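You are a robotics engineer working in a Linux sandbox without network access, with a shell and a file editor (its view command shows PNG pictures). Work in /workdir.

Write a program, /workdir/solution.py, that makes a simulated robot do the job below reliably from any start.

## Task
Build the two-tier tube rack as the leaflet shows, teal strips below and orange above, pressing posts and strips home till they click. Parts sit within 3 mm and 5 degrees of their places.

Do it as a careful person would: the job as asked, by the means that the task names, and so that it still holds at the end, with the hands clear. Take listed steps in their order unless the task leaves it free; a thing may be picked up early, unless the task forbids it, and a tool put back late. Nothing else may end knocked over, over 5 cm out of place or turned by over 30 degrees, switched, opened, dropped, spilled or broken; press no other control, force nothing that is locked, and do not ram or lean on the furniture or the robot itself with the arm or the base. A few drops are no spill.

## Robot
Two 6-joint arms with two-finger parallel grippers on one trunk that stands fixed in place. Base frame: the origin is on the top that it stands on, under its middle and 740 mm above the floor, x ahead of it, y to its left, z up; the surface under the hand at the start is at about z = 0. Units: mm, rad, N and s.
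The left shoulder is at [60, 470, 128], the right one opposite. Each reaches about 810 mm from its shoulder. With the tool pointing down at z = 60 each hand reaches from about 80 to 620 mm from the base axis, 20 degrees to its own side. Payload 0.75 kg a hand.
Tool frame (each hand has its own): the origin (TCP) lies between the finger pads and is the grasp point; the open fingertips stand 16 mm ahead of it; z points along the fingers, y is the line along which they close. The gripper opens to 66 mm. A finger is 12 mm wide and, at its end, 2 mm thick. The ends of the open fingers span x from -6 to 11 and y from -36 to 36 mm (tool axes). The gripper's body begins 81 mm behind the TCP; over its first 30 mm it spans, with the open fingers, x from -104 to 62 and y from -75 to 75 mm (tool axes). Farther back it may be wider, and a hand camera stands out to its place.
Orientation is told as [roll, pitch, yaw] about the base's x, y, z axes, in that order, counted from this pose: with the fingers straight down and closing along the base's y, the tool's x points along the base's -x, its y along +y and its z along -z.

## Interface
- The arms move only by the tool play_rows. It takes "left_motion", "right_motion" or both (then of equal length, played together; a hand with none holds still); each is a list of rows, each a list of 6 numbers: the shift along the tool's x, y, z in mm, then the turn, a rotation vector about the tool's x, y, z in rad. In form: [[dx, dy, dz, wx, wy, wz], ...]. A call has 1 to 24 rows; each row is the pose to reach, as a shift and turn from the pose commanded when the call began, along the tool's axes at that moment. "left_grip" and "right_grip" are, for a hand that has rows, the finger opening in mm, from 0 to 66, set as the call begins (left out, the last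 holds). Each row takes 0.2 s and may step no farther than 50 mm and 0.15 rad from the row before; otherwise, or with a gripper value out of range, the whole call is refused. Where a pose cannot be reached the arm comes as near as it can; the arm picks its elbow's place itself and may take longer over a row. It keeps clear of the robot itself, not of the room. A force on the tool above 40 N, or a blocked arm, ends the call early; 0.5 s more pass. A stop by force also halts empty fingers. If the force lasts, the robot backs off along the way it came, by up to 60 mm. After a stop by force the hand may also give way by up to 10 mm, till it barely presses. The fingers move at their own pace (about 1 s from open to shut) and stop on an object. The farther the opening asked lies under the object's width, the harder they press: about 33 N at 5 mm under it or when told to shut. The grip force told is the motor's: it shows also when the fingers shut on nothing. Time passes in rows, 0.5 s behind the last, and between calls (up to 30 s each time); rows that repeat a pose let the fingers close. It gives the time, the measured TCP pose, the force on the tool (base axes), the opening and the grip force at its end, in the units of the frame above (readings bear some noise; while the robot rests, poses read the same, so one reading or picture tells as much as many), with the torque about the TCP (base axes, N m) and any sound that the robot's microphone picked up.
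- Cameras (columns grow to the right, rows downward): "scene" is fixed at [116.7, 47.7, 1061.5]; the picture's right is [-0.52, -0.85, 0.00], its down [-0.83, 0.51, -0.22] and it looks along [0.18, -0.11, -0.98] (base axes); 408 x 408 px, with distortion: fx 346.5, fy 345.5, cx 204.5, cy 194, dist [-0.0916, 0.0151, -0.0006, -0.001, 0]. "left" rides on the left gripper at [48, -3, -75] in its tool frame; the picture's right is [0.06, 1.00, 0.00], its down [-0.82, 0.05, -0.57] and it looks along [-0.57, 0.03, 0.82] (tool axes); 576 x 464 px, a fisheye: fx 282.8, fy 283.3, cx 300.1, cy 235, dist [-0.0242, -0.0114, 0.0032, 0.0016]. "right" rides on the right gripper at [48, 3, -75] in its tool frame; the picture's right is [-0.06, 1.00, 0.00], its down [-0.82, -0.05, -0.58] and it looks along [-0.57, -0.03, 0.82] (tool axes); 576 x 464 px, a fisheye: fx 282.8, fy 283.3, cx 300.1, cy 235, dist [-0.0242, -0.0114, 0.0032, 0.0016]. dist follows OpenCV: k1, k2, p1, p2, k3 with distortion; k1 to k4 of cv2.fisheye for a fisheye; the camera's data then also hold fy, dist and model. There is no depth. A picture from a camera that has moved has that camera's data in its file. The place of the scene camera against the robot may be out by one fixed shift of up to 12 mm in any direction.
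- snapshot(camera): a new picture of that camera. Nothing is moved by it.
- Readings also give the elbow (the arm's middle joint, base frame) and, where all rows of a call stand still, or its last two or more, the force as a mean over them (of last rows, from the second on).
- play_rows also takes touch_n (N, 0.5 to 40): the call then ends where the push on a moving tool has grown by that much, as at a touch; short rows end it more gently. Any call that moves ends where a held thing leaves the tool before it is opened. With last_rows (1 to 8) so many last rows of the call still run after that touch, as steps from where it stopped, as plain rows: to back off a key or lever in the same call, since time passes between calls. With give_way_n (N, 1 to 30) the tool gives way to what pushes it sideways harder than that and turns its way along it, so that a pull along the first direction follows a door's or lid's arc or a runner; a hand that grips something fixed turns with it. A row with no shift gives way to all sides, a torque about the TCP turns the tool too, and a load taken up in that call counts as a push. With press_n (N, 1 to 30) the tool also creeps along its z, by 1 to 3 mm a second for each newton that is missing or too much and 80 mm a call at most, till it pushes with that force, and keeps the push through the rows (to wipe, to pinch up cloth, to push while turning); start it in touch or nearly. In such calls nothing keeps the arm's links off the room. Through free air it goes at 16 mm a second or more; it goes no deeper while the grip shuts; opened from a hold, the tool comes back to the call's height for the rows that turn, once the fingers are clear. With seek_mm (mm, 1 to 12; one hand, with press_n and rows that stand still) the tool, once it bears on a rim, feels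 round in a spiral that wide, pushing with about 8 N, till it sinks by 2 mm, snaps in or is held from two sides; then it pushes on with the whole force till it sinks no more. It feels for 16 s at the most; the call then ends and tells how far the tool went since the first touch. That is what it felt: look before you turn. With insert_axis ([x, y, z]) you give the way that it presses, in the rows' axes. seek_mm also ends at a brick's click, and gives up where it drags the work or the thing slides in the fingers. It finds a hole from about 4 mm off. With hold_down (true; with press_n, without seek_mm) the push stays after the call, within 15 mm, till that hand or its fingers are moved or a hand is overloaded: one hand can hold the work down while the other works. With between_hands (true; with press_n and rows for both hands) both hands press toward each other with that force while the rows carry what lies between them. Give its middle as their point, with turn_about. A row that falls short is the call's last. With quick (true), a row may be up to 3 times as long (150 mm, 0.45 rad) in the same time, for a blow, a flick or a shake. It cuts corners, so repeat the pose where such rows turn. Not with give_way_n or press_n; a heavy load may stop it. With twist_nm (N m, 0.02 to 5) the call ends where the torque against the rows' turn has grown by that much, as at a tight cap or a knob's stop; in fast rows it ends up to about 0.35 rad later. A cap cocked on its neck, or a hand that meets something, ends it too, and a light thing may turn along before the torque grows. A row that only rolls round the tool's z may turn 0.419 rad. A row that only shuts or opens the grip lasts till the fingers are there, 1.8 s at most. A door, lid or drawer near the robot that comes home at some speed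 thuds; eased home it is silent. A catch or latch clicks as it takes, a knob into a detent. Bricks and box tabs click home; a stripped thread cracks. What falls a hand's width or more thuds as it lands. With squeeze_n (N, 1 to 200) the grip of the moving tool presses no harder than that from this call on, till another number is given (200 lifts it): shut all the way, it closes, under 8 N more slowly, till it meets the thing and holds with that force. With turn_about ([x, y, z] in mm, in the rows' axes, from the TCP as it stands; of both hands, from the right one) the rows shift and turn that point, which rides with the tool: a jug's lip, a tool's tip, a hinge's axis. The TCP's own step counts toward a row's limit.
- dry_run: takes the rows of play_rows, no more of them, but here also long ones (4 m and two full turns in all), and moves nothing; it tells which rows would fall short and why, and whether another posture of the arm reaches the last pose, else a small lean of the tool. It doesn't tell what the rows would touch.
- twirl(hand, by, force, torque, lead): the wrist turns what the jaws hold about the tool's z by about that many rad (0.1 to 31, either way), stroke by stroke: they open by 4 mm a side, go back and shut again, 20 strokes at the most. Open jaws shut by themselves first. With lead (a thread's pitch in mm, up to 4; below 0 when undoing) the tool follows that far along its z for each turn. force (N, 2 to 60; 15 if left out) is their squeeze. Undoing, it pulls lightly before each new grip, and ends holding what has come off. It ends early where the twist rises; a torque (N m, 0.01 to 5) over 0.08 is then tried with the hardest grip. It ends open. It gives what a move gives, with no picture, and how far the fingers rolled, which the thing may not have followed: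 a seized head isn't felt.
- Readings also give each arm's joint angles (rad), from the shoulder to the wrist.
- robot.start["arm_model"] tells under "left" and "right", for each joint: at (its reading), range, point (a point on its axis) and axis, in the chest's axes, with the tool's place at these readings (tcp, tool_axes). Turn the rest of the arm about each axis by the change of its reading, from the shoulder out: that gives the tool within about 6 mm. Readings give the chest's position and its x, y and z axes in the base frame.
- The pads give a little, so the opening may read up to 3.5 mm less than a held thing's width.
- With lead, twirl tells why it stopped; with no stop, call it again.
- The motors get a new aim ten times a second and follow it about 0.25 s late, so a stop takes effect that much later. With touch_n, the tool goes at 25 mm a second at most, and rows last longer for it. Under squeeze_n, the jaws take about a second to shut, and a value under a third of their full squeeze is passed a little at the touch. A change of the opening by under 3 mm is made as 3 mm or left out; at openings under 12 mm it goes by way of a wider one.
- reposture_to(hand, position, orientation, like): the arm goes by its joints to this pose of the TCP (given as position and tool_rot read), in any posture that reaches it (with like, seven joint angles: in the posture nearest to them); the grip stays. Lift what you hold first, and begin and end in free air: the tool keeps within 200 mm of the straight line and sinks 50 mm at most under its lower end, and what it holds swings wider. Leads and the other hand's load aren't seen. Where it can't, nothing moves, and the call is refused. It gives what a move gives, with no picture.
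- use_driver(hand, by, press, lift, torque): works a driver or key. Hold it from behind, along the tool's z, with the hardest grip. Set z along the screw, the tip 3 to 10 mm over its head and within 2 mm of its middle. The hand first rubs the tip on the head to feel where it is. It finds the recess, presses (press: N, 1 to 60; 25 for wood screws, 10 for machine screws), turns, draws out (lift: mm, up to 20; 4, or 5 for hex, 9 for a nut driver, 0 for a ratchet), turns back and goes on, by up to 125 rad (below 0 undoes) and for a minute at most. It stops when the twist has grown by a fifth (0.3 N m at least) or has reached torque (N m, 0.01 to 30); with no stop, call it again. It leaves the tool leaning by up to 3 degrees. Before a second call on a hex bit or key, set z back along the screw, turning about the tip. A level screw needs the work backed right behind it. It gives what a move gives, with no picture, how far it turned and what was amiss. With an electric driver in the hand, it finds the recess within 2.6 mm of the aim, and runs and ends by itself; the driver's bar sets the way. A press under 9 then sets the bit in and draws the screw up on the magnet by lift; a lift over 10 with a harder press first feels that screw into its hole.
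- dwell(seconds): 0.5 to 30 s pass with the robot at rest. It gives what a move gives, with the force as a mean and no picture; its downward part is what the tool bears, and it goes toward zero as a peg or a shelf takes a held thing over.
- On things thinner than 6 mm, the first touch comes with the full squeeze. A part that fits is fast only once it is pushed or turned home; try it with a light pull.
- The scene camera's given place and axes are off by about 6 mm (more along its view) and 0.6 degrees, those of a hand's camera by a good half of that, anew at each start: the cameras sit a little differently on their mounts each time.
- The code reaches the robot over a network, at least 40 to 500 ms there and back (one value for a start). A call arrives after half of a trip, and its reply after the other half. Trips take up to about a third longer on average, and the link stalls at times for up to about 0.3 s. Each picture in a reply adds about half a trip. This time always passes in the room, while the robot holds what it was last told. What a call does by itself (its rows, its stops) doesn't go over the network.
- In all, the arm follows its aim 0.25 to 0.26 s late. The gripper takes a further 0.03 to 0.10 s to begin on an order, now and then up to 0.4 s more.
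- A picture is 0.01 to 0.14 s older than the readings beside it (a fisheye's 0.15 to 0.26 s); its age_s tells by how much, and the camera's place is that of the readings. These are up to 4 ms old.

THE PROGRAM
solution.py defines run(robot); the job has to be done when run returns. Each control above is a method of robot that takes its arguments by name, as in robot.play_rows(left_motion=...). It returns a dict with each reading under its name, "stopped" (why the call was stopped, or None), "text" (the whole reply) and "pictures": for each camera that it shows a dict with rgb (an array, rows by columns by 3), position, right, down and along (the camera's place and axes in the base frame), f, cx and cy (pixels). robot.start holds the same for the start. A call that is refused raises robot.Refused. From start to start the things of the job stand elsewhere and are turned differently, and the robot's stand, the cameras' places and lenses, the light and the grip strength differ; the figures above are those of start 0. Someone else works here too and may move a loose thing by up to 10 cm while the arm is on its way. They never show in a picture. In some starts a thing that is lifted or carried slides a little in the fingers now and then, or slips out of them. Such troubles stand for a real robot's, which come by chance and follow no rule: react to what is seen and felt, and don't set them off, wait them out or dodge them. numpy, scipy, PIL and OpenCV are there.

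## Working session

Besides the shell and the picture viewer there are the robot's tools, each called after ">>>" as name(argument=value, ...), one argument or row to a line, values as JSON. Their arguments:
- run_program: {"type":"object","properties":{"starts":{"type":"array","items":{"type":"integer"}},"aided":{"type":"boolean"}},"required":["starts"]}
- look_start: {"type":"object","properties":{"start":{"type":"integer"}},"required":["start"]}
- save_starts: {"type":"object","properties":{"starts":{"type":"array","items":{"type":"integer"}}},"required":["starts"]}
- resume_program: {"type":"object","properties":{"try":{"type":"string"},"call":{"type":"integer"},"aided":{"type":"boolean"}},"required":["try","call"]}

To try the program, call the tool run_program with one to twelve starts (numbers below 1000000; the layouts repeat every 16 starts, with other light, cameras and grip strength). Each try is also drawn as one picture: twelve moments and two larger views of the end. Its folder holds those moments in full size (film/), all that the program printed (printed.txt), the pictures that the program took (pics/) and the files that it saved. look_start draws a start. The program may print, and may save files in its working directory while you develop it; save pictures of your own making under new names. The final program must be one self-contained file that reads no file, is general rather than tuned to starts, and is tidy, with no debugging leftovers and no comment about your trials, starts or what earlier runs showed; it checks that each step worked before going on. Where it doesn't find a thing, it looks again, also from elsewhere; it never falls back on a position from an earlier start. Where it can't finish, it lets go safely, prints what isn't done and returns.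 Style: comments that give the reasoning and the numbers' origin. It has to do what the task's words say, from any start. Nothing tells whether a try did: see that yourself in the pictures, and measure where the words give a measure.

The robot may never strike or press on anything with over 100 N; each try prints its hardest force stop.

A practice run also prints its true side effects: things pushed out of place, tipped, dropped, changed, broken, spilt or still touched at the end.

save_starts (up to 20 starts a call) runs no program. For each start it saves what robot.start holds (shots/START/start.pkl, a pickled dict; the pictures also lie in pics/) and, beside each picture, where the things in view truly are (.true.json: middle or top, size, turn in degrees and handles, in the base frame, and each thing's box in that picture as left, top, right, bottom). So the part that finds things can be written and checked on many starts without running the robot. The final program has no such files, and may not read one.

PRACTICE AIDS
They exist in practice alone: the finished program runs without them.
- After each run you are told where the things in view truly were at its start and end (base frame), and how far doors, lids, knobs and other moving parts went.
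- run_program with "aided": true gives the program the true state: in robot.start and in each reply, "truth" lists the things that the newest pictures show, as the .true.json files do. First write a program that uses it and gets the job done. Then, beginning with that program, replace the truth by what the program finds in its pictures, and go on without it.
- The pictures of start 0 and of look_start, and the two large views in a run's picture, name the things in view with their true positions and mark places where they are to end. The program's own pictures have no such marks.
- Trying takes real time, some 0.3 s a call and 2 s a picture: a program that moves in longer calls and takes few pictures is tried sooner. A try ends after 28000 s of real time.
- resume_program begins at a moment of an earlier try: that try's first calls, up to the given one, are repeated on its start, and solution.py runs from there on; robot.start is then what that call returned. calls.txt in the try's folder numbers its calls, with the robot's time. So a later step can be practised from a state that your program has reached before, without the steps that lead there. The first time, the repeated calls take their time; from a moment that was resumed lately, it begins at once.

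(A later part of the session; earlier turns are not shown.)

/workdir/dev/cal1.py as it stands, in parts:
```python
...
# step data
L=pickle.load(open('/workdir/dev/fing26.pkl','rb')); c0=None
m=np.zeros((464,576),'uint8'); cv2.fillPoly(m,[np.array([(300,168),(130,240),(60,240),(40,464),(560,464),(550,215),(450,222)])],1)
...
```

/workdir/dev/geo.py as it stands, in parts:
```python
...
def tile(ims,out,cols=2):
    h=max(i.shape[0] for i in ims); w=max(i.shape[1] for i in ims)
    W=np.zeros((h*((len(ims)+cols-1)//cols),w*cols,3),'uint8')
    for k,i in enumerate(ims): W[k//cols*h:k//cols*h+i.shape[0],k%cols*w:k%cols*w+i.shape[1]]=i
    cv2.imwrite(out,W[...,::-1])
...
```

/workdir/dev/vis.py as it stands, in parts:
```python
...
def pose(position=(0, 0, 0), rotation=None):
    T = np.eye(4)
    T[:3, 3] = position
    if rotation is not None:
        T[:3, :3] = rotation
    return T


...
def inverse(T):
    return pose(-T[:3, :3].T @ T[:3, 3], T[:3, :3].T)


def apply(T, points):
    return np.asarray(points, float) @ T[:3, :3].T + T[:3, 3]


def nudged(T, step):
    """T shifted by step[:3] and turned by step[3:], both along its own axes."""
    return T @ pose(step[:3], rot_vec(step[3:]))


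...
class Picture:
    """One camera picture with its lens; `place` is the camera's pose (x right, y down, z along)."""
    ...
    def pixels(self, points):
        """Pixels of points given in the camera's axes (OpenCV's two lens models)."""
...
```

```bash
cd /workdir; cat dev/kin.py dev/basic.py dev/geo.py dev/mont.py
```

```text
import numpy as np
from scipy.spatial.transform import Rotation as Rot
R0=np.diag([-1.,1.,-1.])
def rpy2R(r): return Rot.from_euler('xyz',r).as_matrix()@R0
def rx(a): c,s=np.cos(a),np.sin(a); return np.array([[1,0,0],[0,c,-s],[0,s,c]])
def ry(a): c,s=np.cos(a),np.sin(a); return np.array([[c,0,s],[0,1,0],[-s,0,c]])
def rz(a): c,s=np.cos(a),np.sin(a); return np.array([[c,-s,0],[s,c,0],[0,0,1]])
L1,L2,L3=305.9,300.,199.8
T=np.array([[0,0,1.],[0,1,0],[-1,0,0]])
# canonical joints: q0 about +z, q1 lean of upper arm from vertical, q2 elbow bend from straight, q3 roll, q4 pitch, q5 roll
def fk(S,q):
    R=rz(q[0])@ry(q[1]); e=S+R[:,2]*L1
    R=R@ry(q[2]); w=e+R[:,2]*L2
    R=R@rz(q[3])@ry(q[4])@rz(q[5])
    return w+R[:,2]*L3,R
def ik(S,p,R):
    w=p-R[:,2]*L3-S; r=np.hypot(w[0],w[1]); d=np.linalg.norm(w)
    q0=np.arctan2(w[1],w[0]); c=(d*d-L1*L1-L2*L2)/(2*L1*L2)
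    if abs(c)>1: return None
    q2=np.arccos(c); q1=np.arctan2(r,w[2])-np.arctan2(L2*np.sin(q2),L1+L2*np.cos(q2))
    M=(rz(q0)@ry(q1+q2)).T@R
    q4=np.arccos(np.clip(M[2,2],-1,1)); q3=np.arctan2(M[1,2],M[0,2]); q5=np.arctan2(M[2,1],-M[2,0])
    return np.array([q0,q1,q2,q3,q4,q5])
import time, pickle
SH={'left':np.array([60.,470,128]),'right':np.array([60.,-470,128])}
def R2rpy(R): return Rot.from_matrix(R@R0).as_euler('xyz')
class Arm:
    def __init__(s,robot,side):
        s.robot=robot; s.side=side; s.last=robot.start; s.S=SH[side]; s.sync()
    def meas(s,r=None):
        r=r or s.last
        return np.array(r[s.side+'_position'],float), rpy2R(r[s.side+'_tool_rot'])
    def qm(s): return ik(s.S,*s.meas())
    def qc(s): return ik(s.S,s.p,s.R)
    def sync(s): s.p,s.R=s.meas()
    def rows(s,poses,grip=None,**kw):
        rows=[list(map(float,np.r_[s.R.T@(p-s.p),Rot.from_matrix(s.R.T@R).as_rotvec()])) for p,R in poses]
        a={s.side+'_motion':rows}
        if grip is not None: a[s.side+'_grip']=grip
        r=s.robot.play_rows(**a,**kw); s.last=r
        s.p,s.R=poses[-1]
        if r['stopped']: print('STOP',r['stopped']); s.sync()
        if 'out of reach' in r['text']: print('REACH',r['text'][-400:])
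        return r
    def goq(s,q,hold=0,**kw):
        q0=s.qc(); p,R=fk(s.S,q)
        n=1
        while True:
            P=[fk(s.S,q0+(q-q0)*i/n) for i in range(n+1)]
            if all(np.linalg.norm(a[0]-b[0])<45 and Rot.from_matrix(a[1].T@b[1]).magnitude()<0.14 for a,b in zip(P,P[1:])): break
            n+=1
        P=P[1:]+[P[-1]]*hold
        for i in range(0,len(P),24): r=s.rows(P[i:i+24],**kw)
        return r
    def go(s,p,R,**kw):
        q=ik(s.S,np.array(p,float),R)
        assert q is not None and q[2]>0.15,('unreachable',p)
        return s.goq(q,**kw)
def tool(az,tilt,roll=0):
    return rz(az)@ry(-tilt)@rx(roll)@R0
def view(A,tgt,dist,R,log,hold=3,ang=-0.17):
    d=R@np.array([np.sin(ang),0,np.cos(ang)])
    p=np.array(tgt,float)-d*dist-R@np.array([48,0,-75.])
    q=ik(A.S,p+[0,0,6],R)
    if q is None or q[2]<0.2 or q[4]>2.1 or abs(q[3])>2.5 or abs(q[5])>2.9: print('skip',tgt,p.round(),q); return
    low=min((p+R@np.array(v))[2] for v in [(0,36,16),(0,-36,16),(62,75,-81),(62,-75,-81),(-104,75,-81),(-104,-75,-81)])
    if low<52: print('low',tgt,low); return
    A.goq(q,hold=hold)
    r=A.robot.snapshot(camera=A.side)
    log.append(dict(side=A.side,pic=r['pictures'][A.side],q=A.qm(),qc=A.qc(),tgt=tgt,truth=r.get('truth')))
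exec(open('/workdir/dev/vis.py').read()); exec(open('/workdir/dev/fit.py').read())
import pickle
np.set_printoptions(precision=2,suppress=True,linewidth=170)
G=dict(px=122,py=104,pz=6,pr=12,rx=105,xi=-9,xo=9,xw=6,Lh=76,H=28,hf=12,pitch=29,pw=7.2,by=87,br=10.4,bh=28,sr=7.3,piny=43.5,pinx=0,pinr=2.5,ph=34,
       uxi=-9,uxo=9,uxw=6,uH=28,uhf=12,ubr=10.4,ubh=28,sl=76,sw=10,st=6,hl=30,hw=5.5,hh=14,hy=43.5,hr=3,hx=0,hox=0)
def plate(g):
    s=Shape(WHITE); a,b,z,r=g['px'],g['py'],g['pz'],g['pr']
    s.box((-a,-b+r,0),(a,b-r,z)); s.box((-a+r,-b,0),(a-r,b,z))
    for k in (1,-1):
        s.line((k*a,-b+r,z),(k*a,b-r,z),-k*X,-Z*z,30); s.line((-a+r,k*b,z),(a-r,k*b,z),-k*Y,-Z*z,36)
        s.line((k*a,-b+r,0),(k*a,b-r,0),Z*z,-k*X,15); s.line((-a+r,k*b,0),(a-r,k*b,0),Z*z,-k*Y,18)
    for i,(u,v) in enumerate([(1,1),(-1,1),(-1,-1),(1,-1)]):
        s.arc((u*(a-r),v*(b-r),z),r,(-1,0),(0,-z),4,span=(i*np.pi/2,(i+1)*np.pi/2))
    return s
def rail(g,low):
    u='' if low else 'u'
    xi,xo,xw,H,hf,br,bh=[g[u+k] for k in 'xi xo xw H hf br bh'.split()]; L=g['Lh']; s=Shape(BLACK)
    s.box((xi,-L,0),(xo,L,hf)); s.box((xw,-L,0),(xo,L,H))
    ys=np.r_[-L,np.add.outer(np.arange(-2,3)*g['pitch'],[-g['pw'],g['pw']]).ravel(),L]
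    for a,b in ys.reshape(-1,2):
        s.box((xi,a,0),(xo,b,H)); s.line((xi,a+1,H),(xi,b-1,H),X,-Z,3)
    for a,b in ys[1:-1].reshape(-1,2):
        s.line((xi,a+1,hf),(xi,b-1,hf),X,-Z,3); s.line((xw,a+1,H),(xw,b-1,H),X,-Z,3,RECESS)
        for y,k in ((a,-1),(b,1)):
            s.line((xi+1,y,H),(xw-1,y,H),k*Y,-Z,3,RECESS); s.line((xi,y,hf+1),(xi,y,H-1),k*Y,X,3,RECESS)
    s.line((xo,-L,H),(xo,L,H),-X,-Z,26); s.line((xo,-L,0),(xo,L,0),Z,-X,26); s.line((xi,-L,0),(xi,L,0),Z,X,26)
    for k in (1,-1):
        s.line((xi,k*L,H),(xo,k*L,H),-k*Y,-Z,6)
        s.line((xi,k*L,2),(xi,k*L,H-2),-k*Y,X,4); s.line((xo,k*L,2),(xo,k*L,H-2),-k*Y,-X,4)
        y=k*g['by']; z0=0 if low else g['uz0']; s.cylinder(0,y,br,z0,bh,6)
        s.arc((0,y,bh),br,(-1,0),(0,-1),18); s.arc((0,y,z0),br if low else g['ufr'],(0,1),(-1,0),18)
        if low: s.arc((0,y,bh+0.01),g['sr'],(1,0),(0,-1),14,RECESS)
        s.cylinder(g['pinx'],k*g['piny'],g['pinr'],H-1,g[u+'ph'],3); s.arc((g['pinx'],k*g['piny'],g[u+'ph']),g['pinr']-0.5,(-1,0),(0,-1),8,RECESS)
    return s
def strip(g,mat=TEAL):
    s=Shape(mat)
    for a,b,z0,z1,n,ox in ((g['sw'],g['sl'],0,g['st'],26,0),(g['hw'],g['hl'],g['st']-1,g['hh'],12,g['hox'])):
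        s.box((ox-a,-b,z0),(ox+a,b,z1))
        for k in (1,-1):
            s.line((ox+k*a,-b,z1),(ox+k*a,b,z1),-k*X,-Z,n,CREASE); s.line((ox-a+1,k*b,z1),(ox+a-1,k*b,z1),-k*Y,-Z,6,CREASE)
            if z0==0: s.line((k*a,-b,0),(k*a,b,0),Z*z1,-k*X,n); s.line((-a+1,k*b,0),(a-1,k*b,0),Z*z1,-k*Y,6)
    for k in (1,-1): s.arc((g['hx'],k*g['hy'],g['st']),g['hr'],(1,0),(0,-1),10,RECESS)
    return s
def base(g):
    r=rail(g,True)
    return [(plate(g),pose()),(r,pose((g['rx'],0,g['pz']))),(r,pose((-g['rx'],0,g['pz']),rot_z(np.pi)))]
def draw(pic,cam,bodies,mask=None,sc=2,gain=1.0):
    im=cv2.resize(np.clip((pic.rgb*gain/255),0,1)**0.75*255,None,fx=sc,fy=sc,interpolation=cv2.INTER_CUBIC).clip(0,255).astype('uint8')
    e=visible_edges(pic,cam,bodies,mask)
    if len(e['uv']):
        w,o=edge_peaks(edge_strength(pic,e,5)); t,tr=nearest_peaks(w,o,np.zeros(len(w)),1.0)
        for u,a,q in zip(e['uv'],e['across'],tr):
            c=(u+0.5)*sc-0.5; d=a[::-1]*[1,-1]*1.5
            cv2.line(im,tuple(((c-d)*16).astype(int).tolist()),tuple(((c+d)*16).astype(int).tolist()),(0,255,0) if q>0.25 else (255,0,0),1,cv2.LINE_AA,4)
    return im
def tile(ims,out,cols=2):
    h=max(i.shape[0] for i in ims); w=max(i.shape[1] for i in ims)
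    W=np.zeros((h*((len(ims)+cols-1)//cols),w*cols,3),'uint8')
    for k,i in enumerate(ims): W[k//cols*h:k//cols*h+i.shape[0],k%cols*w:k%cols*w+i.shape[1]]=i
    cv2.imwrite(out,W[...,::-1])
def mask66():
    m=np.zeros((464,576),'uint8')
    cv2.fillPoly(m,[np.array([(222,172),(230,215),(180,420),(160,464),(0,464),(0,240),(70,240)]),np.array([(385,163),(378,200),(450,410),(470,464),(576,464),(576,215),(500,222)])],1)
    return m

def tube(L=220):
    s=Shape(STEEL); s.cylinder(0,0,6,-L/2,L/2,int(L/5))
    for k in (1,-1): s.arc((0,0,k*L/2),6,(0,-k),(-1,0),16)
    return s
exec(open('/workdir/dev/shapes.py').read())
import sys
from PIL import Image, ImageDraw
def mont(files,out,scale=1.5,cols=2,crop=None):
    ims=[Image.open(f).convert('RGB') for f in files]
    if crop: ims=[i.crop(crop) for i in ims]
    w=int(max(i.width for i in ims)*scale);h=int(max(i.height for i in ims)*scale)
    W=Image.new('RGB',(w*cols,h*((len(ims)+cols-1)//cols)))
    for k,i in enumerate(ims):
        j=i.resize((int(i.width*scale),int(i.height*scale)),Image.LANCZOS)
        ImageDraw.Draw(j).text((3,3),files[k].split('/')[-1],fill=(255,255,0))
        W.paste(j,((k%cols)*w,(k//cols)*h))
    W.save(out)
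if __name__=='__main__':
    import argparse
    a=argparse.ArgumentParser(); a.add_argument('files',nargs='+'); a.add_argument('-o',default='/workdir/pics/m.png'); a.add_argument('-s',type=float,default=1.5); a.add_argument('-c',type=int,default=2); a.add_argument('--crop',type=int,nargs=4)
    a=a.parse_args(); mont(a.files,a.o,a.s,a.c,a.crop)
```

View /workdir/start0/pics/000_scene.png

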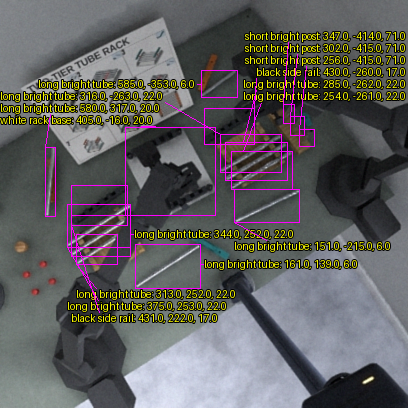

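```bash
cd /workdir; ls runs runs/* | head -80; cat solution.py; cat dev/ortho.py; cat shots/0/pics/*scene.true.json | head -60
```

```text
runs:
002_start0
003_start0
003_start1
004_start0
005_start10
006_start26

runs/002_start0:
calls.txt
film
film.png
log.pkl
pics
printed.txt
solution.py

runs/003_start0:
calls.txt
film
film.png
pics
printed.txt
solution.py

runs/003_start1:
calls.txt
film
film.png
pics
printed.txt
solution.py

runs/004_start0:
calls.txt
film
film.png
log.pkl
pics
printed.txt
solution.py

runs/005_start10:
calls.txt
film
film.png
log.pkl
pics
printed.txt
solution.py

runs/006_start26:
calls.txt
film
film.png
log.pkl
pics
printed.txt
solution.py
import numpy as np
from scipy.spatial.transform import Rotation as Rot
R0=np.diag([-1.,1.,-1.])
def rpy2R(r): return Rot.from_euler('xyz',r).as_matrix()@R0
def rx(a): c,s=np.cos(a),np.sin(a); return np.array([[1,0,0],[0,c,-s],[0,s,c]])
def ry(a): c,s=np.cos(a),np.sin(a); return np.array([[c,0,s],[0,1,0],[-s,0,c]])
def rz(a): c,s=np.cos(a),np.sin(a); return np.array([[c,-s,0],[s,c,0],[0,0,1]])
L1,L2,L3=305.9,300.,199.8
T=np.array([[0,0,1.],[0,1,0],[-1,0,0]])
# canonical joints: q0 about +z, q1 lean of upper arm from vertical, q2 elbow bend from straight, q3 roll, q4 pitch, q5 roll
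def fk(S,q):
    R=rz(q[0])@ry(q[1]); e=S+R[:,2]*L1
    R=R@ry(q[2]); w=e+R[:,2]*L2
    R=R@rz(q[3])@ry(q[4])@rz(q[5])
    return w+R[:,2]*L3,R
def ik(S,p,R):
    w=p-R[:,2]*L3-S; r=np.hypot(w[0],w[1]); d=np.linalg.norm(w)
    q0=np.arctan2(w[1],w[0]); c=(d*d-L1*L1-L2*L2)/(2*L1*L2)
    if abs(c)>1: return None
    q2=np.arccos(c); q1=np.arctan2(r,w[2])-np.arctan2(L2*np.sin(q2),L1+L2*np.cos(q2))
    M=(rz(q0)@ry(q1+q2)).T@R
    q4=np.arccos(np.clip(M[2,2],-1,1)); q3=np.arctan2(M[1,2],M[0,2]); q5=np.arctan2(M[2,1],-M[2,0])
    return np.array([q0,q1,q2,q3,q4,q5])
import time, pickle
SH={'left':np.array([60.,470,128]),'right':np.array([60.,-470,128])}
def R2rpy(R): return Rot.from_matrix(R@R0).as_euler('xyz')
class Arm:
    def __init__(s,robot,side):
        s.robot=robot; s.side=side; s.last=robot.start; s.S=SH[side]; s.sync()
    def meas(s,r=None):
        r=r or s.last
        return np.array(r[s.side+'_position'],float), rpy2R(r[s.side+'_tool_rot'])
    def qm(s): return ik(s.S,*s.meas())
    def qc(s): return ik(s.S,s.p,s.R)
    def sync(s): s.p,s.R=s.meas()
    def rows(s,poses,grip=None,**kw):
        rows=[list(map(float,np.r_[s.R.T@(p-s.p),Rot.from_matrix(s.R.T@R).as_rotvec()])) for p,R in poses]
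        a={s.side+'_motion':rows}
        if grip is not None: a[s.side+'_grip']=grip
        r=s.robot.play_rows(**a,**kw); s.last=r
        s.p,s.R=poses[-1]
        if r['stopped']: print('STOP',r['stopped']); s.sync()
        if 'out of reach' in r['text']: print('REACH',r['text'][-400:])
        return r
    def goq(s,q,hold=0,**kw):
        q0=s.qc(); p,R=fk(s.S,q)
        n=1
        while True:
            P=[fk(s.S,q0+(q-q0)*i/n) for i in range(n+1)]
            if all(np.linalg.norm(a[0]-b[0])<45 and Rot.from_matrix(a[1].T@b[1]).magnitude()<0.14 for a,b in zip(P,P[1:])): break
            n+=1
        P=P[1:]+[P[-1]]*hold
        for i in range(0,len(P),24): r=s.rows(P[i:i+24],**kw)
        return r
    def go(s,p,R,**kw):
        q=ik(s.S,np.array(p,float),R)
        assert q is not None and q[2]>0.15,('unreachable',p)
        return s.goq(q,**kw)
def tool(az,tilt,roll=0):
    return rz(az)@ry(-tilt)@rx(roll)@R0
def view(A,tgt,dist,R,log,hold=3,ang=-0.17):
    d=R@np.array([np.sin(ang),0,np.cos(ang)])
    p=np.array(tgt,float)-d*dist-R@np.array([48,0,-75.])
    q=ik(A.S,p+[0,0,6],R)
    if q is None or q[2]<0.2 or q[4]>2.1 or abs(q[3])>2.5 or abs(q[5])>2.9: print('skip',tgt,p.round(),q); return
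    low=min((p+R@np.array(v))[2] for v in [(0,36,16),(0,-36,16),(62,75,-81),(62,-75,-81),(-104,75,-81),(-104,-75,-81)])
    if low<52: print('low',tgt,low); return
    A.goq(q,hold=hold)
    r=A.robot.snapshot(camera=A.side)
    log.append(dict(side=A.side,pic=r['pictures'][A.side],q=A.qm(),qc=A.qc(),tgt=tgt,truth=r.get('truth')))
def run(robot):
    A=Arm(robot,'right'); B=Arm(robot,'left'); log=[]
    D=np.radians
    B.go([330,380,250],tool(0,0))
    A.go([300,-200,220],tool(0,0))
    def shot(A,tag):
        r=robot.snapshot(camera=A.side); log.append(dict(side=A.side,pic=r['pictures'][A.side],q=A.qm(),qc=A.qc(),tag=tag,w=A.last[A.side+'_grip_width'],f=A.last[A.side+'_ft_force'],t=A.last['clock']))
    for M in (A,B):
        sg=1 if M is A else -1
        M.go([310,22,110],tool(D(90*sg),D(10)))
        M.go([290,22,45],tool(D(90*sg),D(-10)))
        for w in [66,50,35,20,12,0]:
            M.rows([(M.p,M.R)]*4,grip=w); shot(M,'finger')
        M.go([230,22-40*sg,140],tool(D(45*sg),D(0)),grip=12,hold=2)
        if M is A:
            q0=M.qc()
            for i in range(4):
                M.last=robot.dwell(seconds=0.5); shot(M,'rest')
            for k in [1,2,3,4,5,6,5,4,3,2,1,0,-1,-2,-3,-2,-1,0]:
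                M.goq(q0+k*0.007*np.array([1,1,-1,1,1,1])); shot(M,'step')
        M.go([300,-250*sg,220],tool(0,0))
    pickle.dump(log,open('log.pkl','wb'))
exec(open('/workdir/dev/geo.py').read())
import sys
ims=[]
for s in map(int,sys.argv[1:]):
    d=pickle.load(open(f'/workdir/shots/{s}/start.pkl','rb')); p=Picture(d['pictures']['scene'])
    k=0.55; xs=np.arange(900,-100,-1/k); ys=np.arange(750,-800,-1/k)
    P=np.stack(np.broadcast_arrays(xs[:,None],ys[None],0.),-1)
    uv=p.pixels(apply(inverse(p.place),P)); im=p.colours(uv,p.rgb)*p.inside(uv,0)[...,None]
    im=(np.clip(im/255*1.2,0,1)**0.8*255).astype('uint8')
    for x in range(0,900,100):
        for y in range(-700,800,100): cv2.drawMarker(im,(int((750-y)*k),int((900-x)*k)),(255,255,0) if x%500 or y%500 else (255,0,0),cv2.MARKER_CROSS,6)
    cv2.putText(im,str(s),(5,20),0,0.7,(255,255,0),2); ims.append(im)
tile(ims,'/workdir/pics/m.png',2)
{"time_s": 0.0, "things": [{"name": "white rack base", "centre": [405.0, -16.0, 20.0], "size": [244.0, 208.0, 40.0], "yaw": 175.0, "tilt": 0, "foot_top_z": [0.0, 40.0], "box": [125, 127, 215, 215]}, {"name": "long bright tube", "centre": [161.0, 139.0, 6.0], "size": [220.0, 12.0, 12.0], "yaw": -90.0, "tilt": 0, "foot_top_z": [0.0, 13.0], "box": [135, 244, 200, 288]}, {"name": "long bright tube", "centre": [580.0, 317.0, 20.0], "size": [220.0, 12.0, 12.0], "yaw": 147.0, "tilt": 0, "foot_top_z": [14.0, 26.0], "box": [45, 147, 55, 216]}, {"name": "long bright tube", "centre": [313.0, 252.0, 22.0], "size": [220.0, 12.0, 12.0], "yaw": -89.0, "tilt": 0, "foot_top_z": [16.0, 28.0], "box": [76, 234, 117, 264]}, {"name": "long bright tube", "centre": [344.0, 252.0, 22.0], "size": [220.0, 12.0, 12.0], "yaw": -89.0, "tilt": 0, "foot_top_z": [16.0, 28.0], "box": [71, 215, 130, 256]},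 {"name": "long bright tube", "centre": [375.0, 253.0, 22.0], "size": [220.0, 12.0, 12.0], "yaw": -89.0, "tilt": 0, "foot_top_z": [16.0, 28.0], "box": [67, 204, 130, 247]}, {"name": "long bright tube", "centre": [254.0, -261.0, 22.0], "size": [220.0, 12.0, 12.0], "yaw": -92.0, "tilt": 0, "foot_top_z": [16.0, 28.0], "box": [231, 151, 292, 189]}, {"name": "long bright tube", "centre": [285.0, -262.0, 22.0], "size": [220.0, 12.0, 12.0], "yaw": -92.0, "tilt": 0, "foot_top_z": [16.0, 28.0], "box": [225, 142, 287, 180]}, {"name": "long bright tube", "centre": [316.0, -263.0, 22.0], "size": [220.0, 12.0, 12.0], "yaw": -92.0, "tilt": 0, "foot_top_z": [16.0, 28.0], "box": [220, 134, 281, 172]}, {"name": "long bright tube", "centre": [585.0, -353.0, 6.0], "size": [220.0, 12.0, 12.0], "yaw": -84.0, "tilt": 0, "foot_top_z": [0.0, 13.0], "box": [201, 70, 237, 97]}, {"name": "long bright tube", "centre": [151.0, -215.0, 6.0], "size": [220.0, 12.0, 12.0], "yaw": -97.0, "tilt": 0, "foot_top_z": [0.0, 13.0], "box": [234, 189, 299, 222]}, {"name": "black side rail", "centre": [431.0, 222.0, 17.0], "size": [21.0, 195.0, 34.0], "yaw": 3.0, "tilt": 0, "foot_top_z": [0.0, 34.0], "box": [71, 185, 127, 225]}, {"name": "black side rail", "centre": [430.0, -260.0, 17.0], "size": [21.0, 195.0, 34.0], "yaw": 0.0, "tilt": 0, "foot_top_z": [0.0, 34.0], "box": [204, 108, 254, 144]}, {"name": "short bright post", "centre": [256.0, -415.0, 71.0], "size": [12.0, 12.0, 130.0], "yaw": 91.0, "tilt": 0, "foot_top_z": [6.0, 136.0], "box": [299, 129, 314, 146]}, {"name": "short bright post", "centre": [302.0, -415.0, 71.0], "size": [12.0, 12.0, 130.0], "yaw": 91.0, "tilt": 0, "foot_top_z": [6.0, 136.0], "box": [290, 116, 304, 135]}, {"name": "short bright post", "centre": [347.0, -414.0, 71.0], "size": [12.0,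 12.0, 130.0], "yaw": 91.0, "tilt": 0, "foot_top_z": [6.0, 136.0], "box": [283, 104, 294, 123]}]}
```

```bash
cd /workdir; python3 dev/ortho.py 0 1 2 3; cp pics/m.png pics/o1.png; ls runs/005_start10/pics | head -70 | tr '\n' ' '; python3 dev/mont.py shots/3/pics/000_right.png shots/3/pics/000_left.png runs/005_start10/pics/010_right.png runs/005_start10/pics/030_right.png -s 1.3 -c 2 -o pics/m2.png
```

```text
000_left.json 000_left.png 000_right.json 000_right.png 000_scene.json 000_scene.png 005_right.json 005_right.png 007_right.json 007_right.png 009_right.json 009_right.png 012_right.json 012_right.png 014_right.json 014_right.png 017_right.json 017_right.png 019_right.json 019_right.png 022_right.json 022_right.png 024_right.json 024_right.png 027_right.json 027_right.png 029_right.json 029_right.png 032_right.json 032_right.png 034_right.json 034_right.png 037_right.json 037_right.png 039_right.json 039_right.png 042_right.json 042_right.png 044_right.json 044_right.png 047_right.json 047_right.png 049_right.json 049_right.png 052_right.json 052_right.png 054_right.json 054_right.png 057_right.json 057_right.png 059_right.json 059_right.png 062_right.json 062_right.png 064_right.json 064_right.png 068_right.json 068_right.png 070_right.json 070_right.png 073_right.json 073_right.png 075_right.json 075_right.png 078_right.json 078_right.png 080_right.json 080_right.png 083_right.json 083_right.png Traceback (most recent call last):
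  File "/workdir/dev/mont.py", line 16, in <module>
    a=a.parse_args(); mont(a.files,a.o,a.s,a.c,a.crop)
                      ~~~~^^^^^^^^^^^^^^^^^^^^^^^^^^^^
  File "/workdir/dev/mont.py", line 4, in mont
    ims=[Image.open(f).convert('RGB') for f in files]
         ~~~~~~~~~~^^^
    fp = builtins.open(filename, "rb")
FileNotFoundError: [Errno 2] No such file or directory: 'runs/005_start10/pics/010_right.png'
```

View /workdir/pics/o1.png

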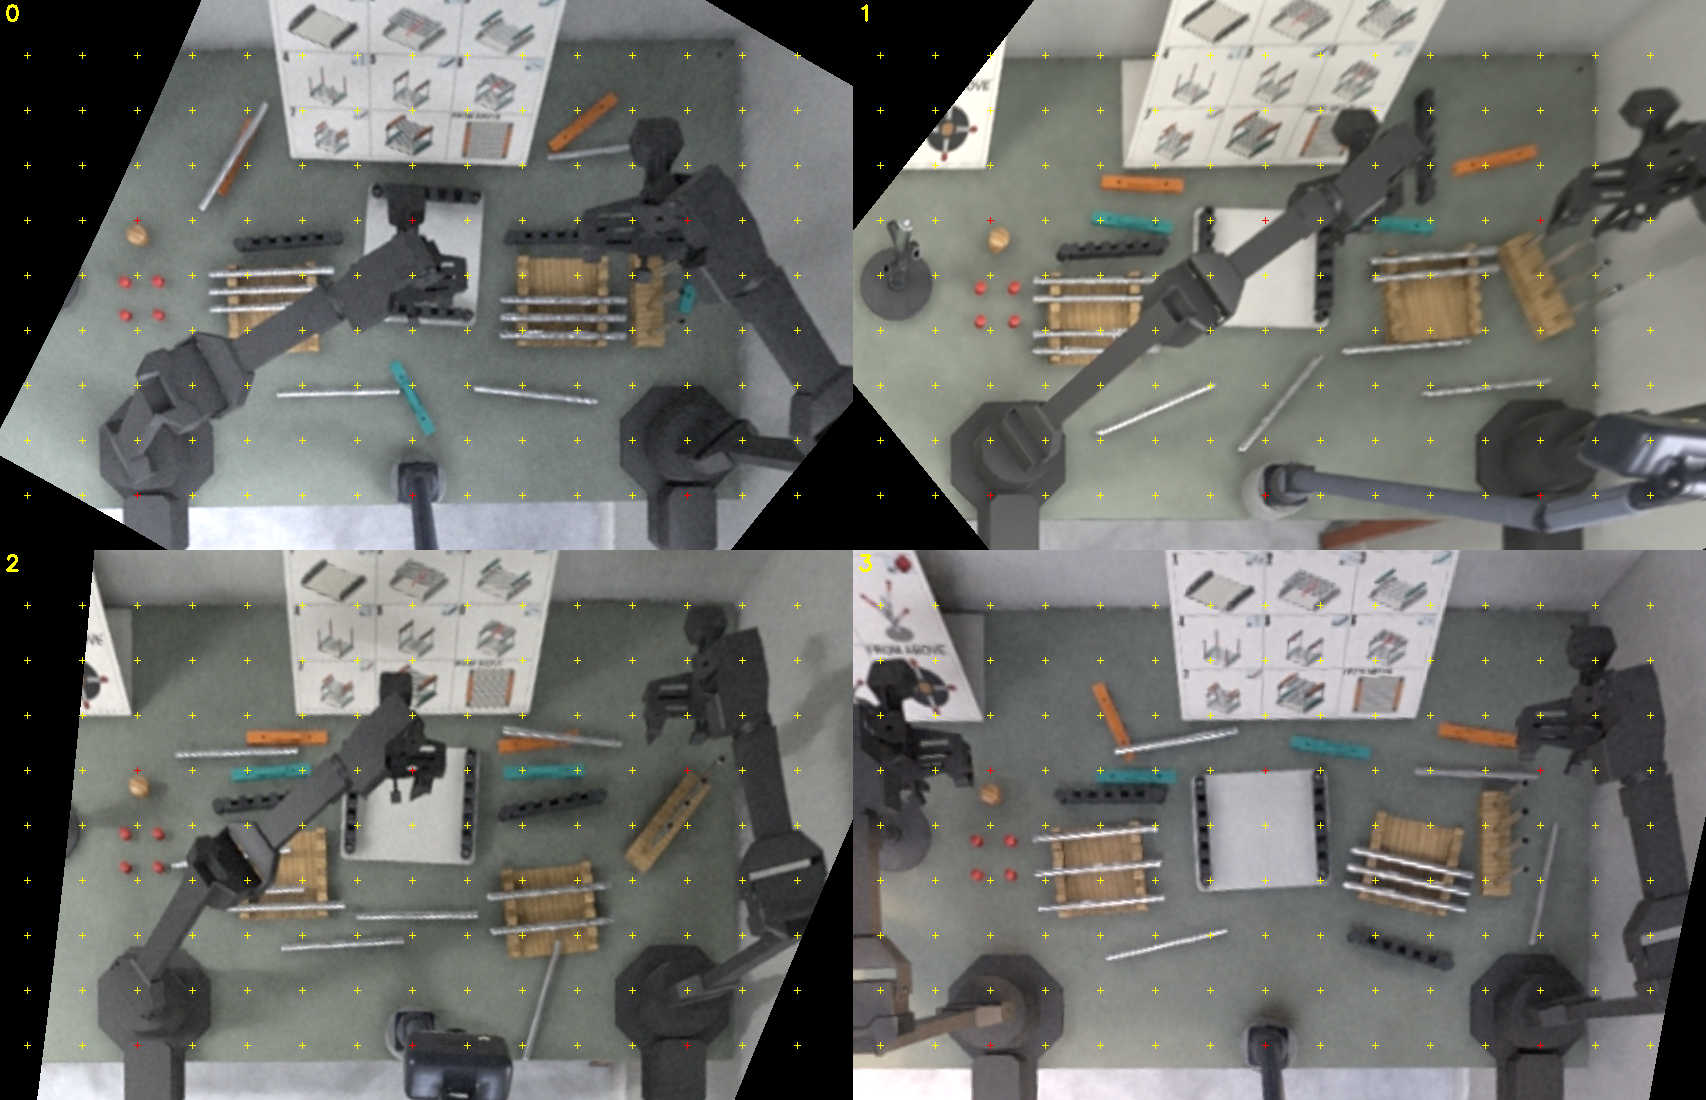

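```bash
cd /workdir; ls runs/006_start26/pics/*.png | wc -l; python3 dev/mont.py shots/3/pics/000_right.png runs/005_start10/pics/012_right.png runs/005_start10/pics/034_right.png runs/005_start10/pics/062_right.png runs/005_start10/pics/083_right.png $(ls runs/006_start26/pics/*right.png | sed -n 6p) -s 1.0 -c 3 -o pics/m2.png
```

```text
37
```

View /workdir/pics/m2.png

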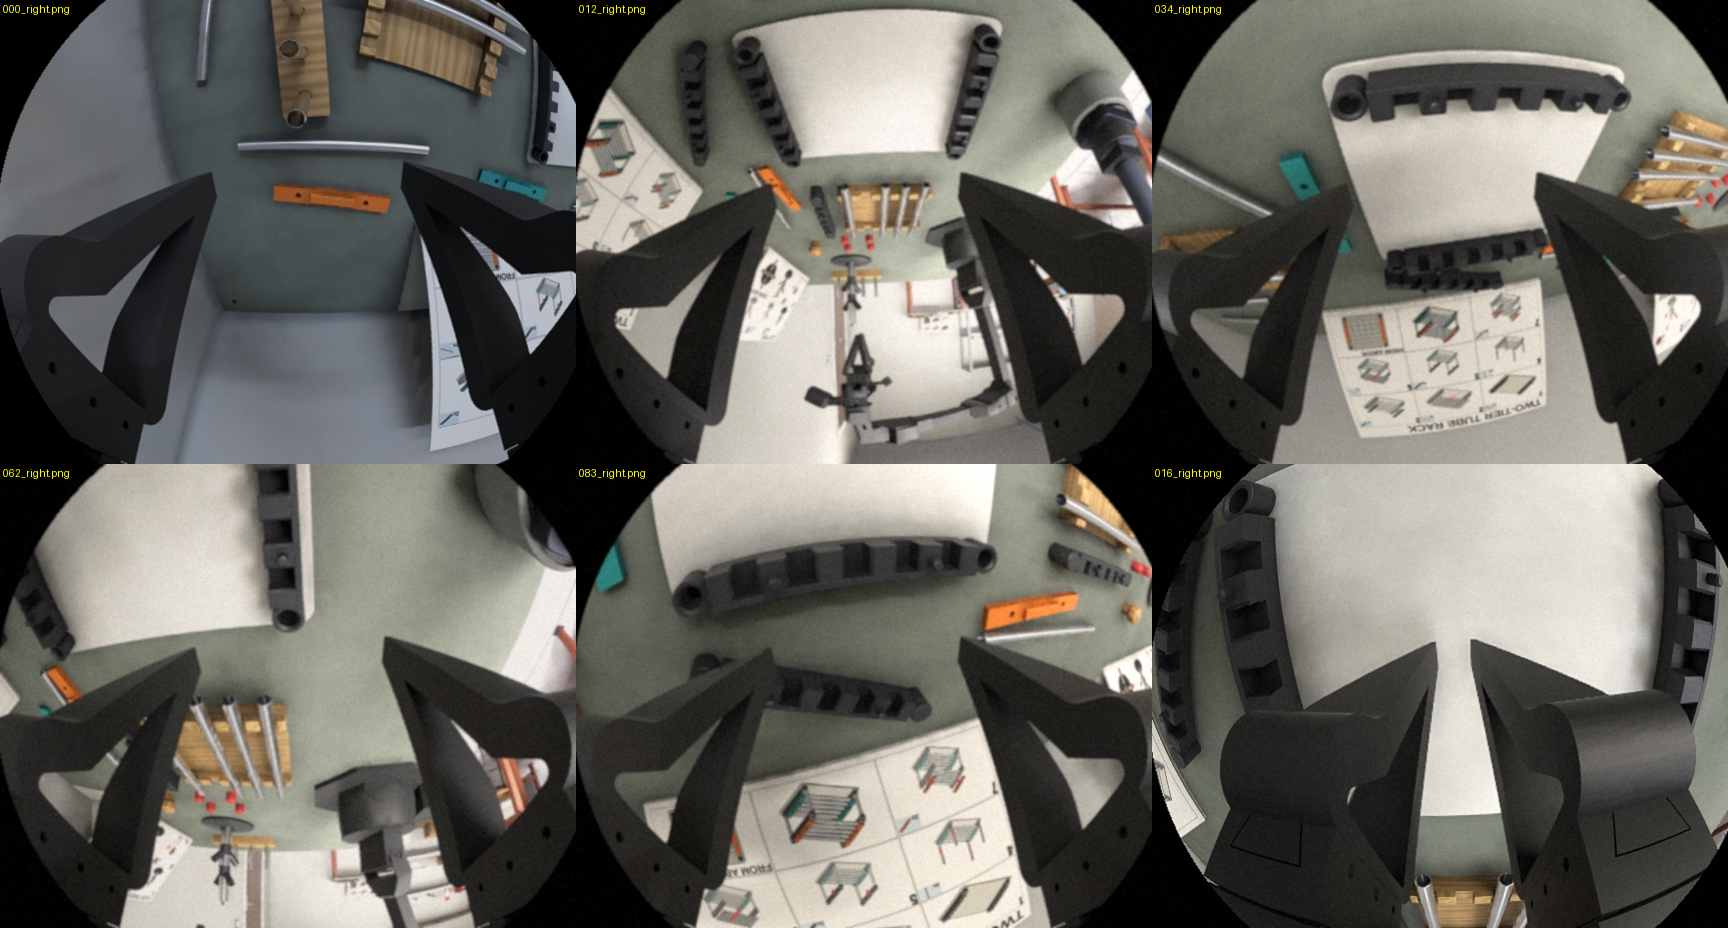

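```bash
cd /workdir; cat > dev/f1.py <<'E'
exec(open('/workdir/dev/geo.py').read())
L=pickle.load(open('/workdir/dev/fing26.pkl','rb'))
F=[l for l in L if l['tag']=='finger']
print([(l['side'],l['w']) for l in F])
ims=[]
for i in (0,3):
    p=Picture(F[i]['pic']); im=cv2.resize((np.clip(p.rgb/255*1.6,0,1)**0.6*255).astype('uint8')[150:464,0:576],None,fx=3,fy=3,interpolation=cv2.INTER_CUBIC)
    for x in range(0,576,50):
        for y in range(150,464,50): cv2.drawMarker(im,(x*3+1,(y-150)*3+1),(255,0,0),cv2.MARKER_CROSS,8); cv2.putText(im,f'{x},{y}',(x*3+3,(y-150)*3+14),0,0.35,(255,0,0))
    ims.append(im)
tile(ims,'/workdir/pics/m.png',1)
E
python3 dev/f1.py
```

```text
[('right', 66.1), ('right', 50.0), ('right', 34.9), ('right', 20.0), ('right', 12.1), ('right', 0.0), ('left', 66.1), ('left', 50.0), ('left', 34.9), ('left', 20.0), ('left', 12.1), ('left', 0.0)]
```

View /workdir/pics/m.png

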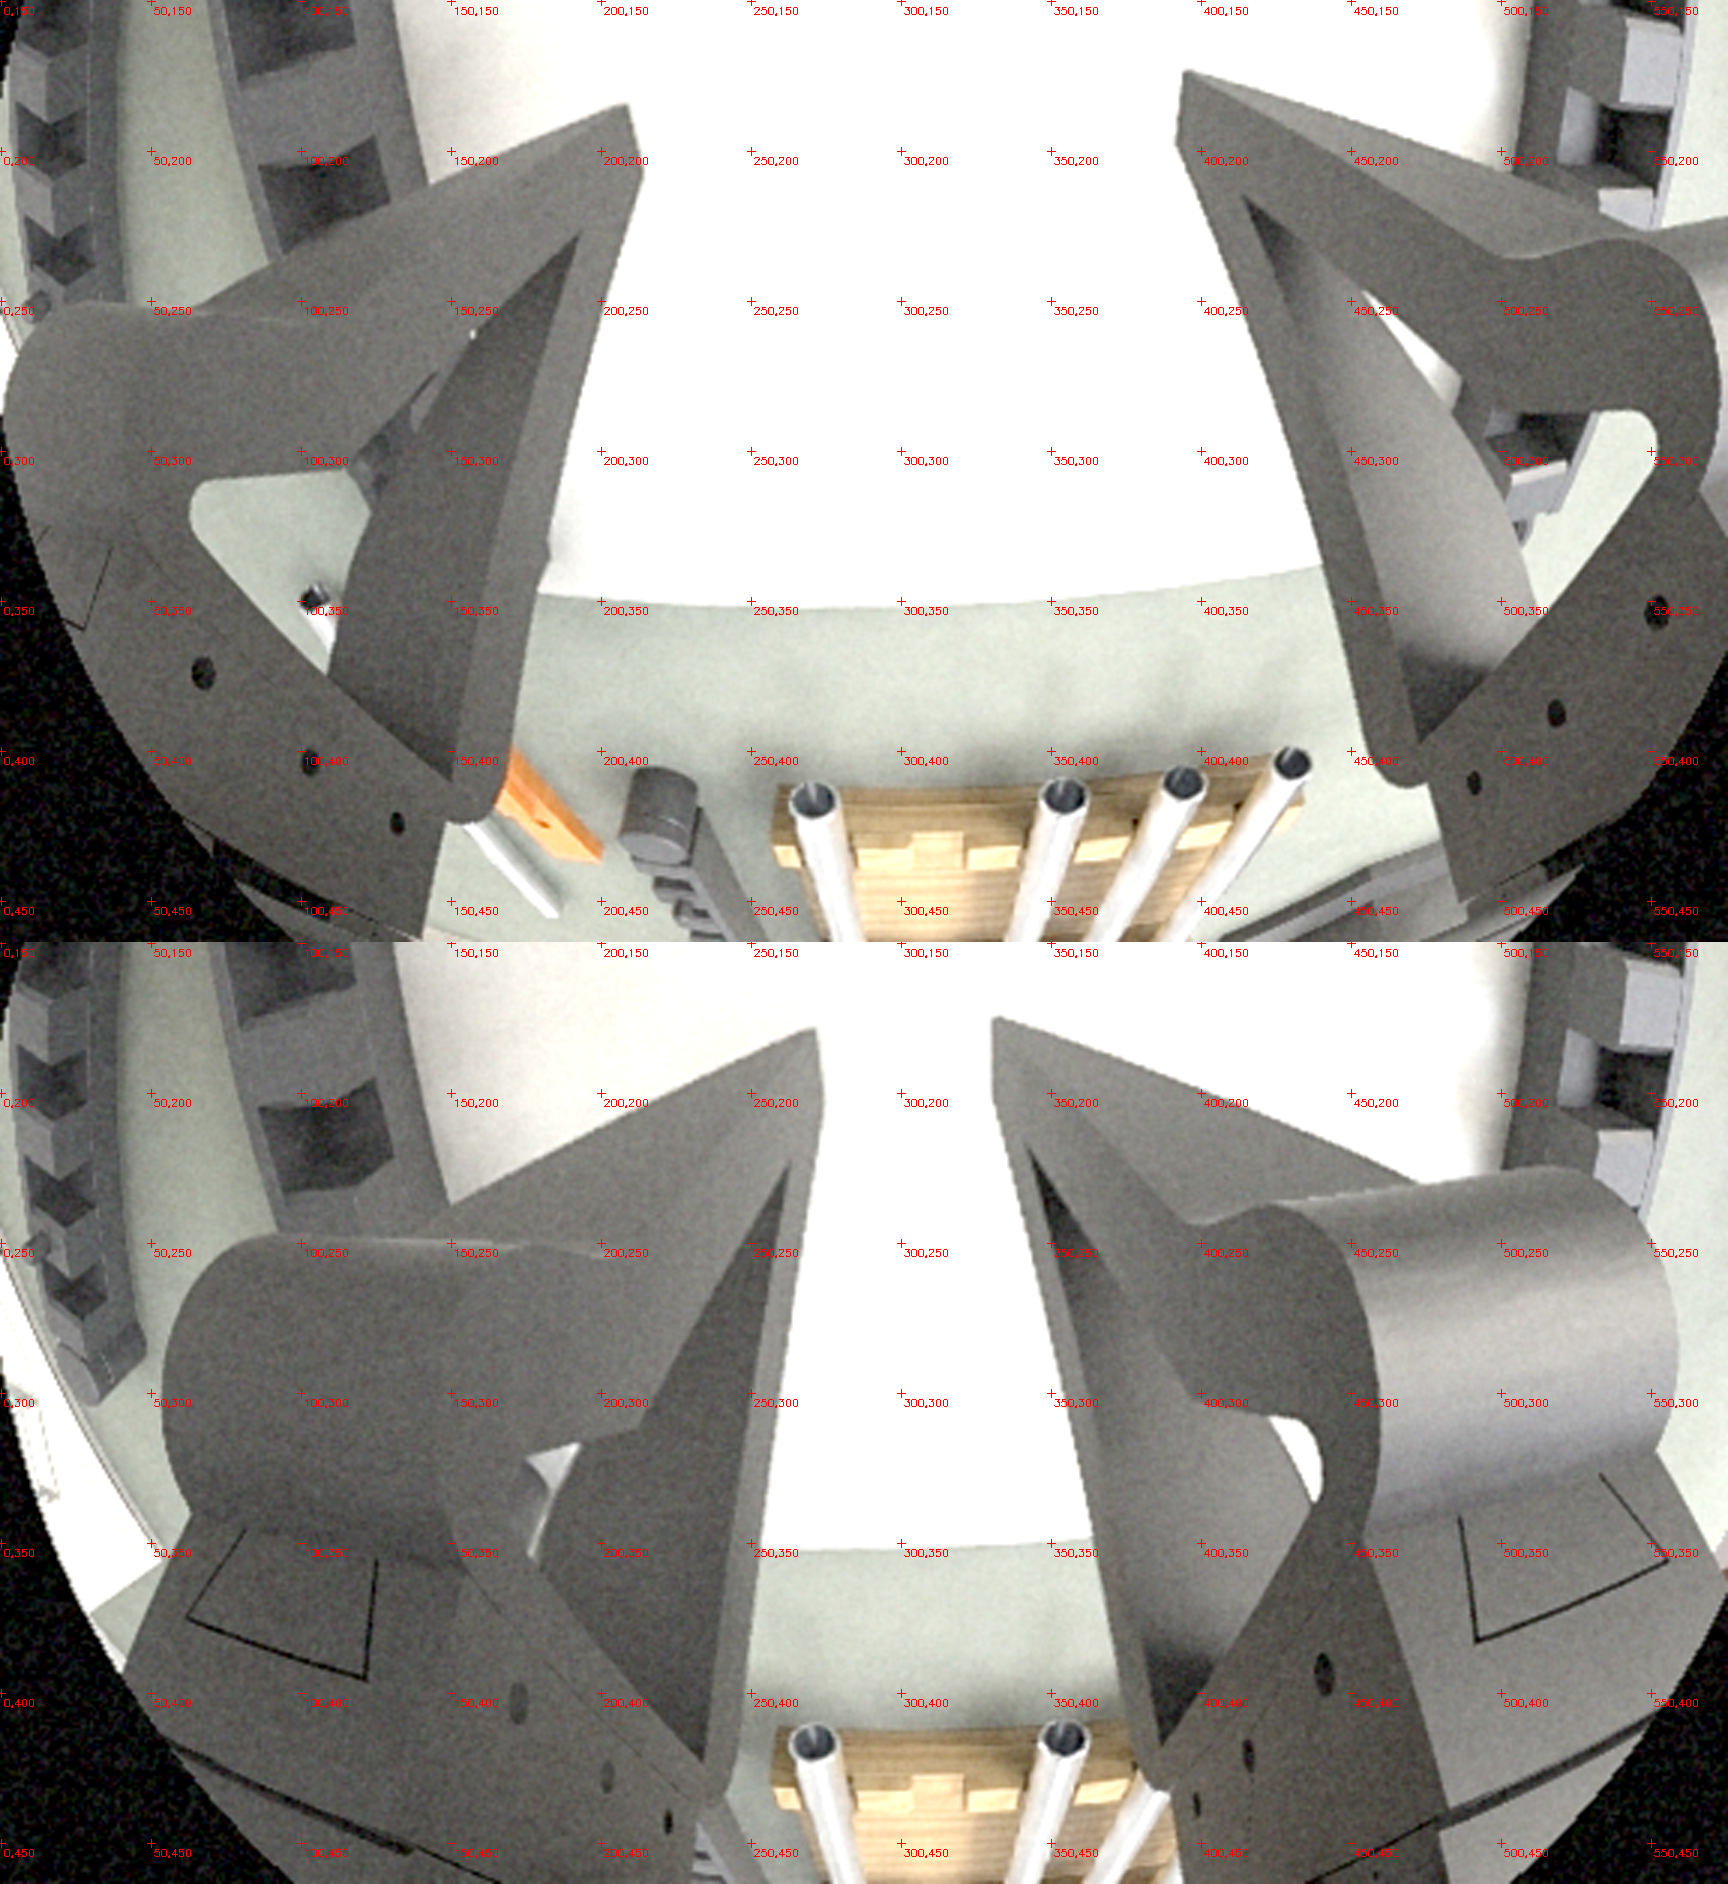

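```bash
cd /workdir; cat > dev/f2.py <<'E'
exec(open('/workdir/dev/geo.py').read())
from scipy.optimize import least_squares
L=pickle.load(open('/workdir/dev/fing26.pkl','rb'))
F=[l for l in L if l['tag']=='finger']
def mount(sg):
    u,_,vt=np.linalg.svd(np.column_stack([[-0.06*sg,1,0],[-0.82,-0.05*sg,-0.575],[-0.574,-0.034*sg,0.818]]))
    return pose((48,3*sg,-75),u@vt)
p=Picture(F[0]['pic'])
obs={'ta':[(66,-1,209,184.5),(66,1,394,173),(20,-1,271.5,178.5),(20,1,330.5,175)],
'tb':[(66,-1,214,207),(66,1,391.5,198),(20,-1,274.5,203),(20,1,330.5,202)],
'far':[(66,-1,166,416),(66,1,458,406),(20,-1,243,426),(20,1,381,428)],
'neck':[(66,1,504,235),(20,1,400,244)],
'hump':[(66,1,541,229),(20,1,422,237)],
'hump2':[(66,1,573,283),(20,1,460,295)],
'hump3':[(66,1,566,312),(20,1,454,347)],
}
names=list(obs)
def res(v):
    M=nudged(mount(1),v[:6]); r=list(v[:6]/[3,3,3,.006,.006,.006])
    for i,n in enumerate(names):
        x,z=v[6+2*i:8+2*i]
        for w,k,a,b in obs[n]: r+=list((p.pixels(apply(inverse(M),[x,k*w/2,z]))-[a,b])/0.5)
    r.append((v[7]-16)*10)
    return np.array(r)
s=least_squares(res,np.r_[np.zeros(6),np.tile([0,0.],len(names))]); print(s.x[:6],s.fun)
for i,n in enumerate(names): print(n,s.x[6+2*i:8+2*i])
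M=nudged(mount(1),s.x[:6]); print(M)
# points off the inner face
for n,(x,z),px in [('humpout',s.x[14:16],(520,224)),('humpout2',s.x[16:18],(558,283))]:
    t=least_squares(lambda y:p.pixels(apply(inverse(M),[x,10+y[0],z]))-px,[10.]); print(n,t.x,t.fun)
t=least_squares(lambda v:np.r_[p.pixels(apply(inverse(M),[s.x[12],10+v[0],s.x[13]]))-(472,230)],[10.]); print(t.x,t.fun)
E
python3 dev/f2.py; python3 -c "
import pickle,numpy as np
d=pickle.load(open('/workdir/shots/3/start.pkl','rb')); print(d.keys()); print(d['text'][:1500]); print({k:v for k,v in d['pictures']['right'].items() if k!='rgb'})"
```

```text
[-8.25 -0.33  1.34  0.    0.08 -0.04] [ -2.75  -0.11   0.45   0.43  13.01  -7.27  -0.08 -12.1   -0.81  12.35   4.45  -3.68   2.35   3.85  -4.37  -7.76  -3.13  10.09  -0.46  -1.98  -0.91   0.02 -14.42   3.21
   9.21  -6.13  47.42   8.56 -26.61  -7.06   6.71   7.89  -9.12  -6.35  -0.53   8.51   0.6   -6.34   4.69 -11.86  -5.59   7.97   7.93  -0.86  -7.55   0.42  -0.01]
ta [ 9.68 16.  ]
tb [ 0.17 15.23]
far [ -8.79 -58.53]
neck [ 25.47 -43.09]
hump [ 31.16 -49.55]
hump2 [ 30.73 -59.33]
hump3 [ 26.6  -61.94]
[[  0.02  -0.82  -0.57  48.  ]
 [  1.    -0.01   0.04  -5.26]
 [ -0.04  -0.57   0.82 -73.7 ]
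 [  0.     0.     0.     1.  ]]
humpout [17.36] [0.04 9.35]
humpout2 [17.59] [-0.39 -1.72]
[14.16] [0.18 9.64]
dict_keys(['stopped', 'text', 'clock', 'left_position', 'left_tool_rot', 'left_ft_force', 'left_torque', 'left_grip_width', 'left_grip_force', 'left_joint angles', 'left_elbow', 'right_position', 'right_tool_rot', 'right_ft_force', 'right_torque', 'right_grip_width', 'right_grip_force', 'right_joint angles', 'right_elbow', 'chest position', 'chest axes', 'pictures', 'arm_model'])
clock: 0.0
left_position: [395.3, 471.2, 234.4]
left_tool_rot: [-0.002, 0.018, -0.002]
left_ft_force: [0.0, 0.2, -0.3]
left_torque: [0.0, -0.05, 0.02]
left_grip_width: 65.9
left_grip_force: 0.1
left_joint angles: [-0.005, -0.068, 0.0, 1.63, 0.002, 1.599, -0.007]
left_elbow: [98.9, 470.0, 431.0]
right_position: [431.1, -394.1, 240.8]
right_tool_rot: [-0.003, 0.021, 0.0]
right_ft_force: [-0.3, 0.2, 0.1]
right_torque: [0.03, -0.05, -0.02]
right_grip_width: 65.9
right_grip_force: 0.0
right_joint angles: [0.201, 0.08, 0.0, 1.429, 0.002, 1.653, 0.201]
right_elbow: [142.1, -453.0, 422.0]
chest position: [0.0, 0.0, 128.0]
chest axes: [[1.0, 0.0, 0.0], [0.0, 1.0, 0.0], [0.0, 0.0, 1.0]]
{'position': array([ 384.8, -391.5,  316.4]), 'right': array([ 0.0592,  0.9982, -0.0051]), 'down': array([ 0.8284, -0.0463,  0.5583]), 'along': array([ 0.557 , -0.0373, -0.8296]), 'f': 282.8, 'cx': 300.1, 'cy': 235.0, 'fy': 283.3, 'dist': array([-0.0242, -0.0114,  0.0032,  0.0016]), 'model': 'fisheye', 'age_s': 0.178}
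```

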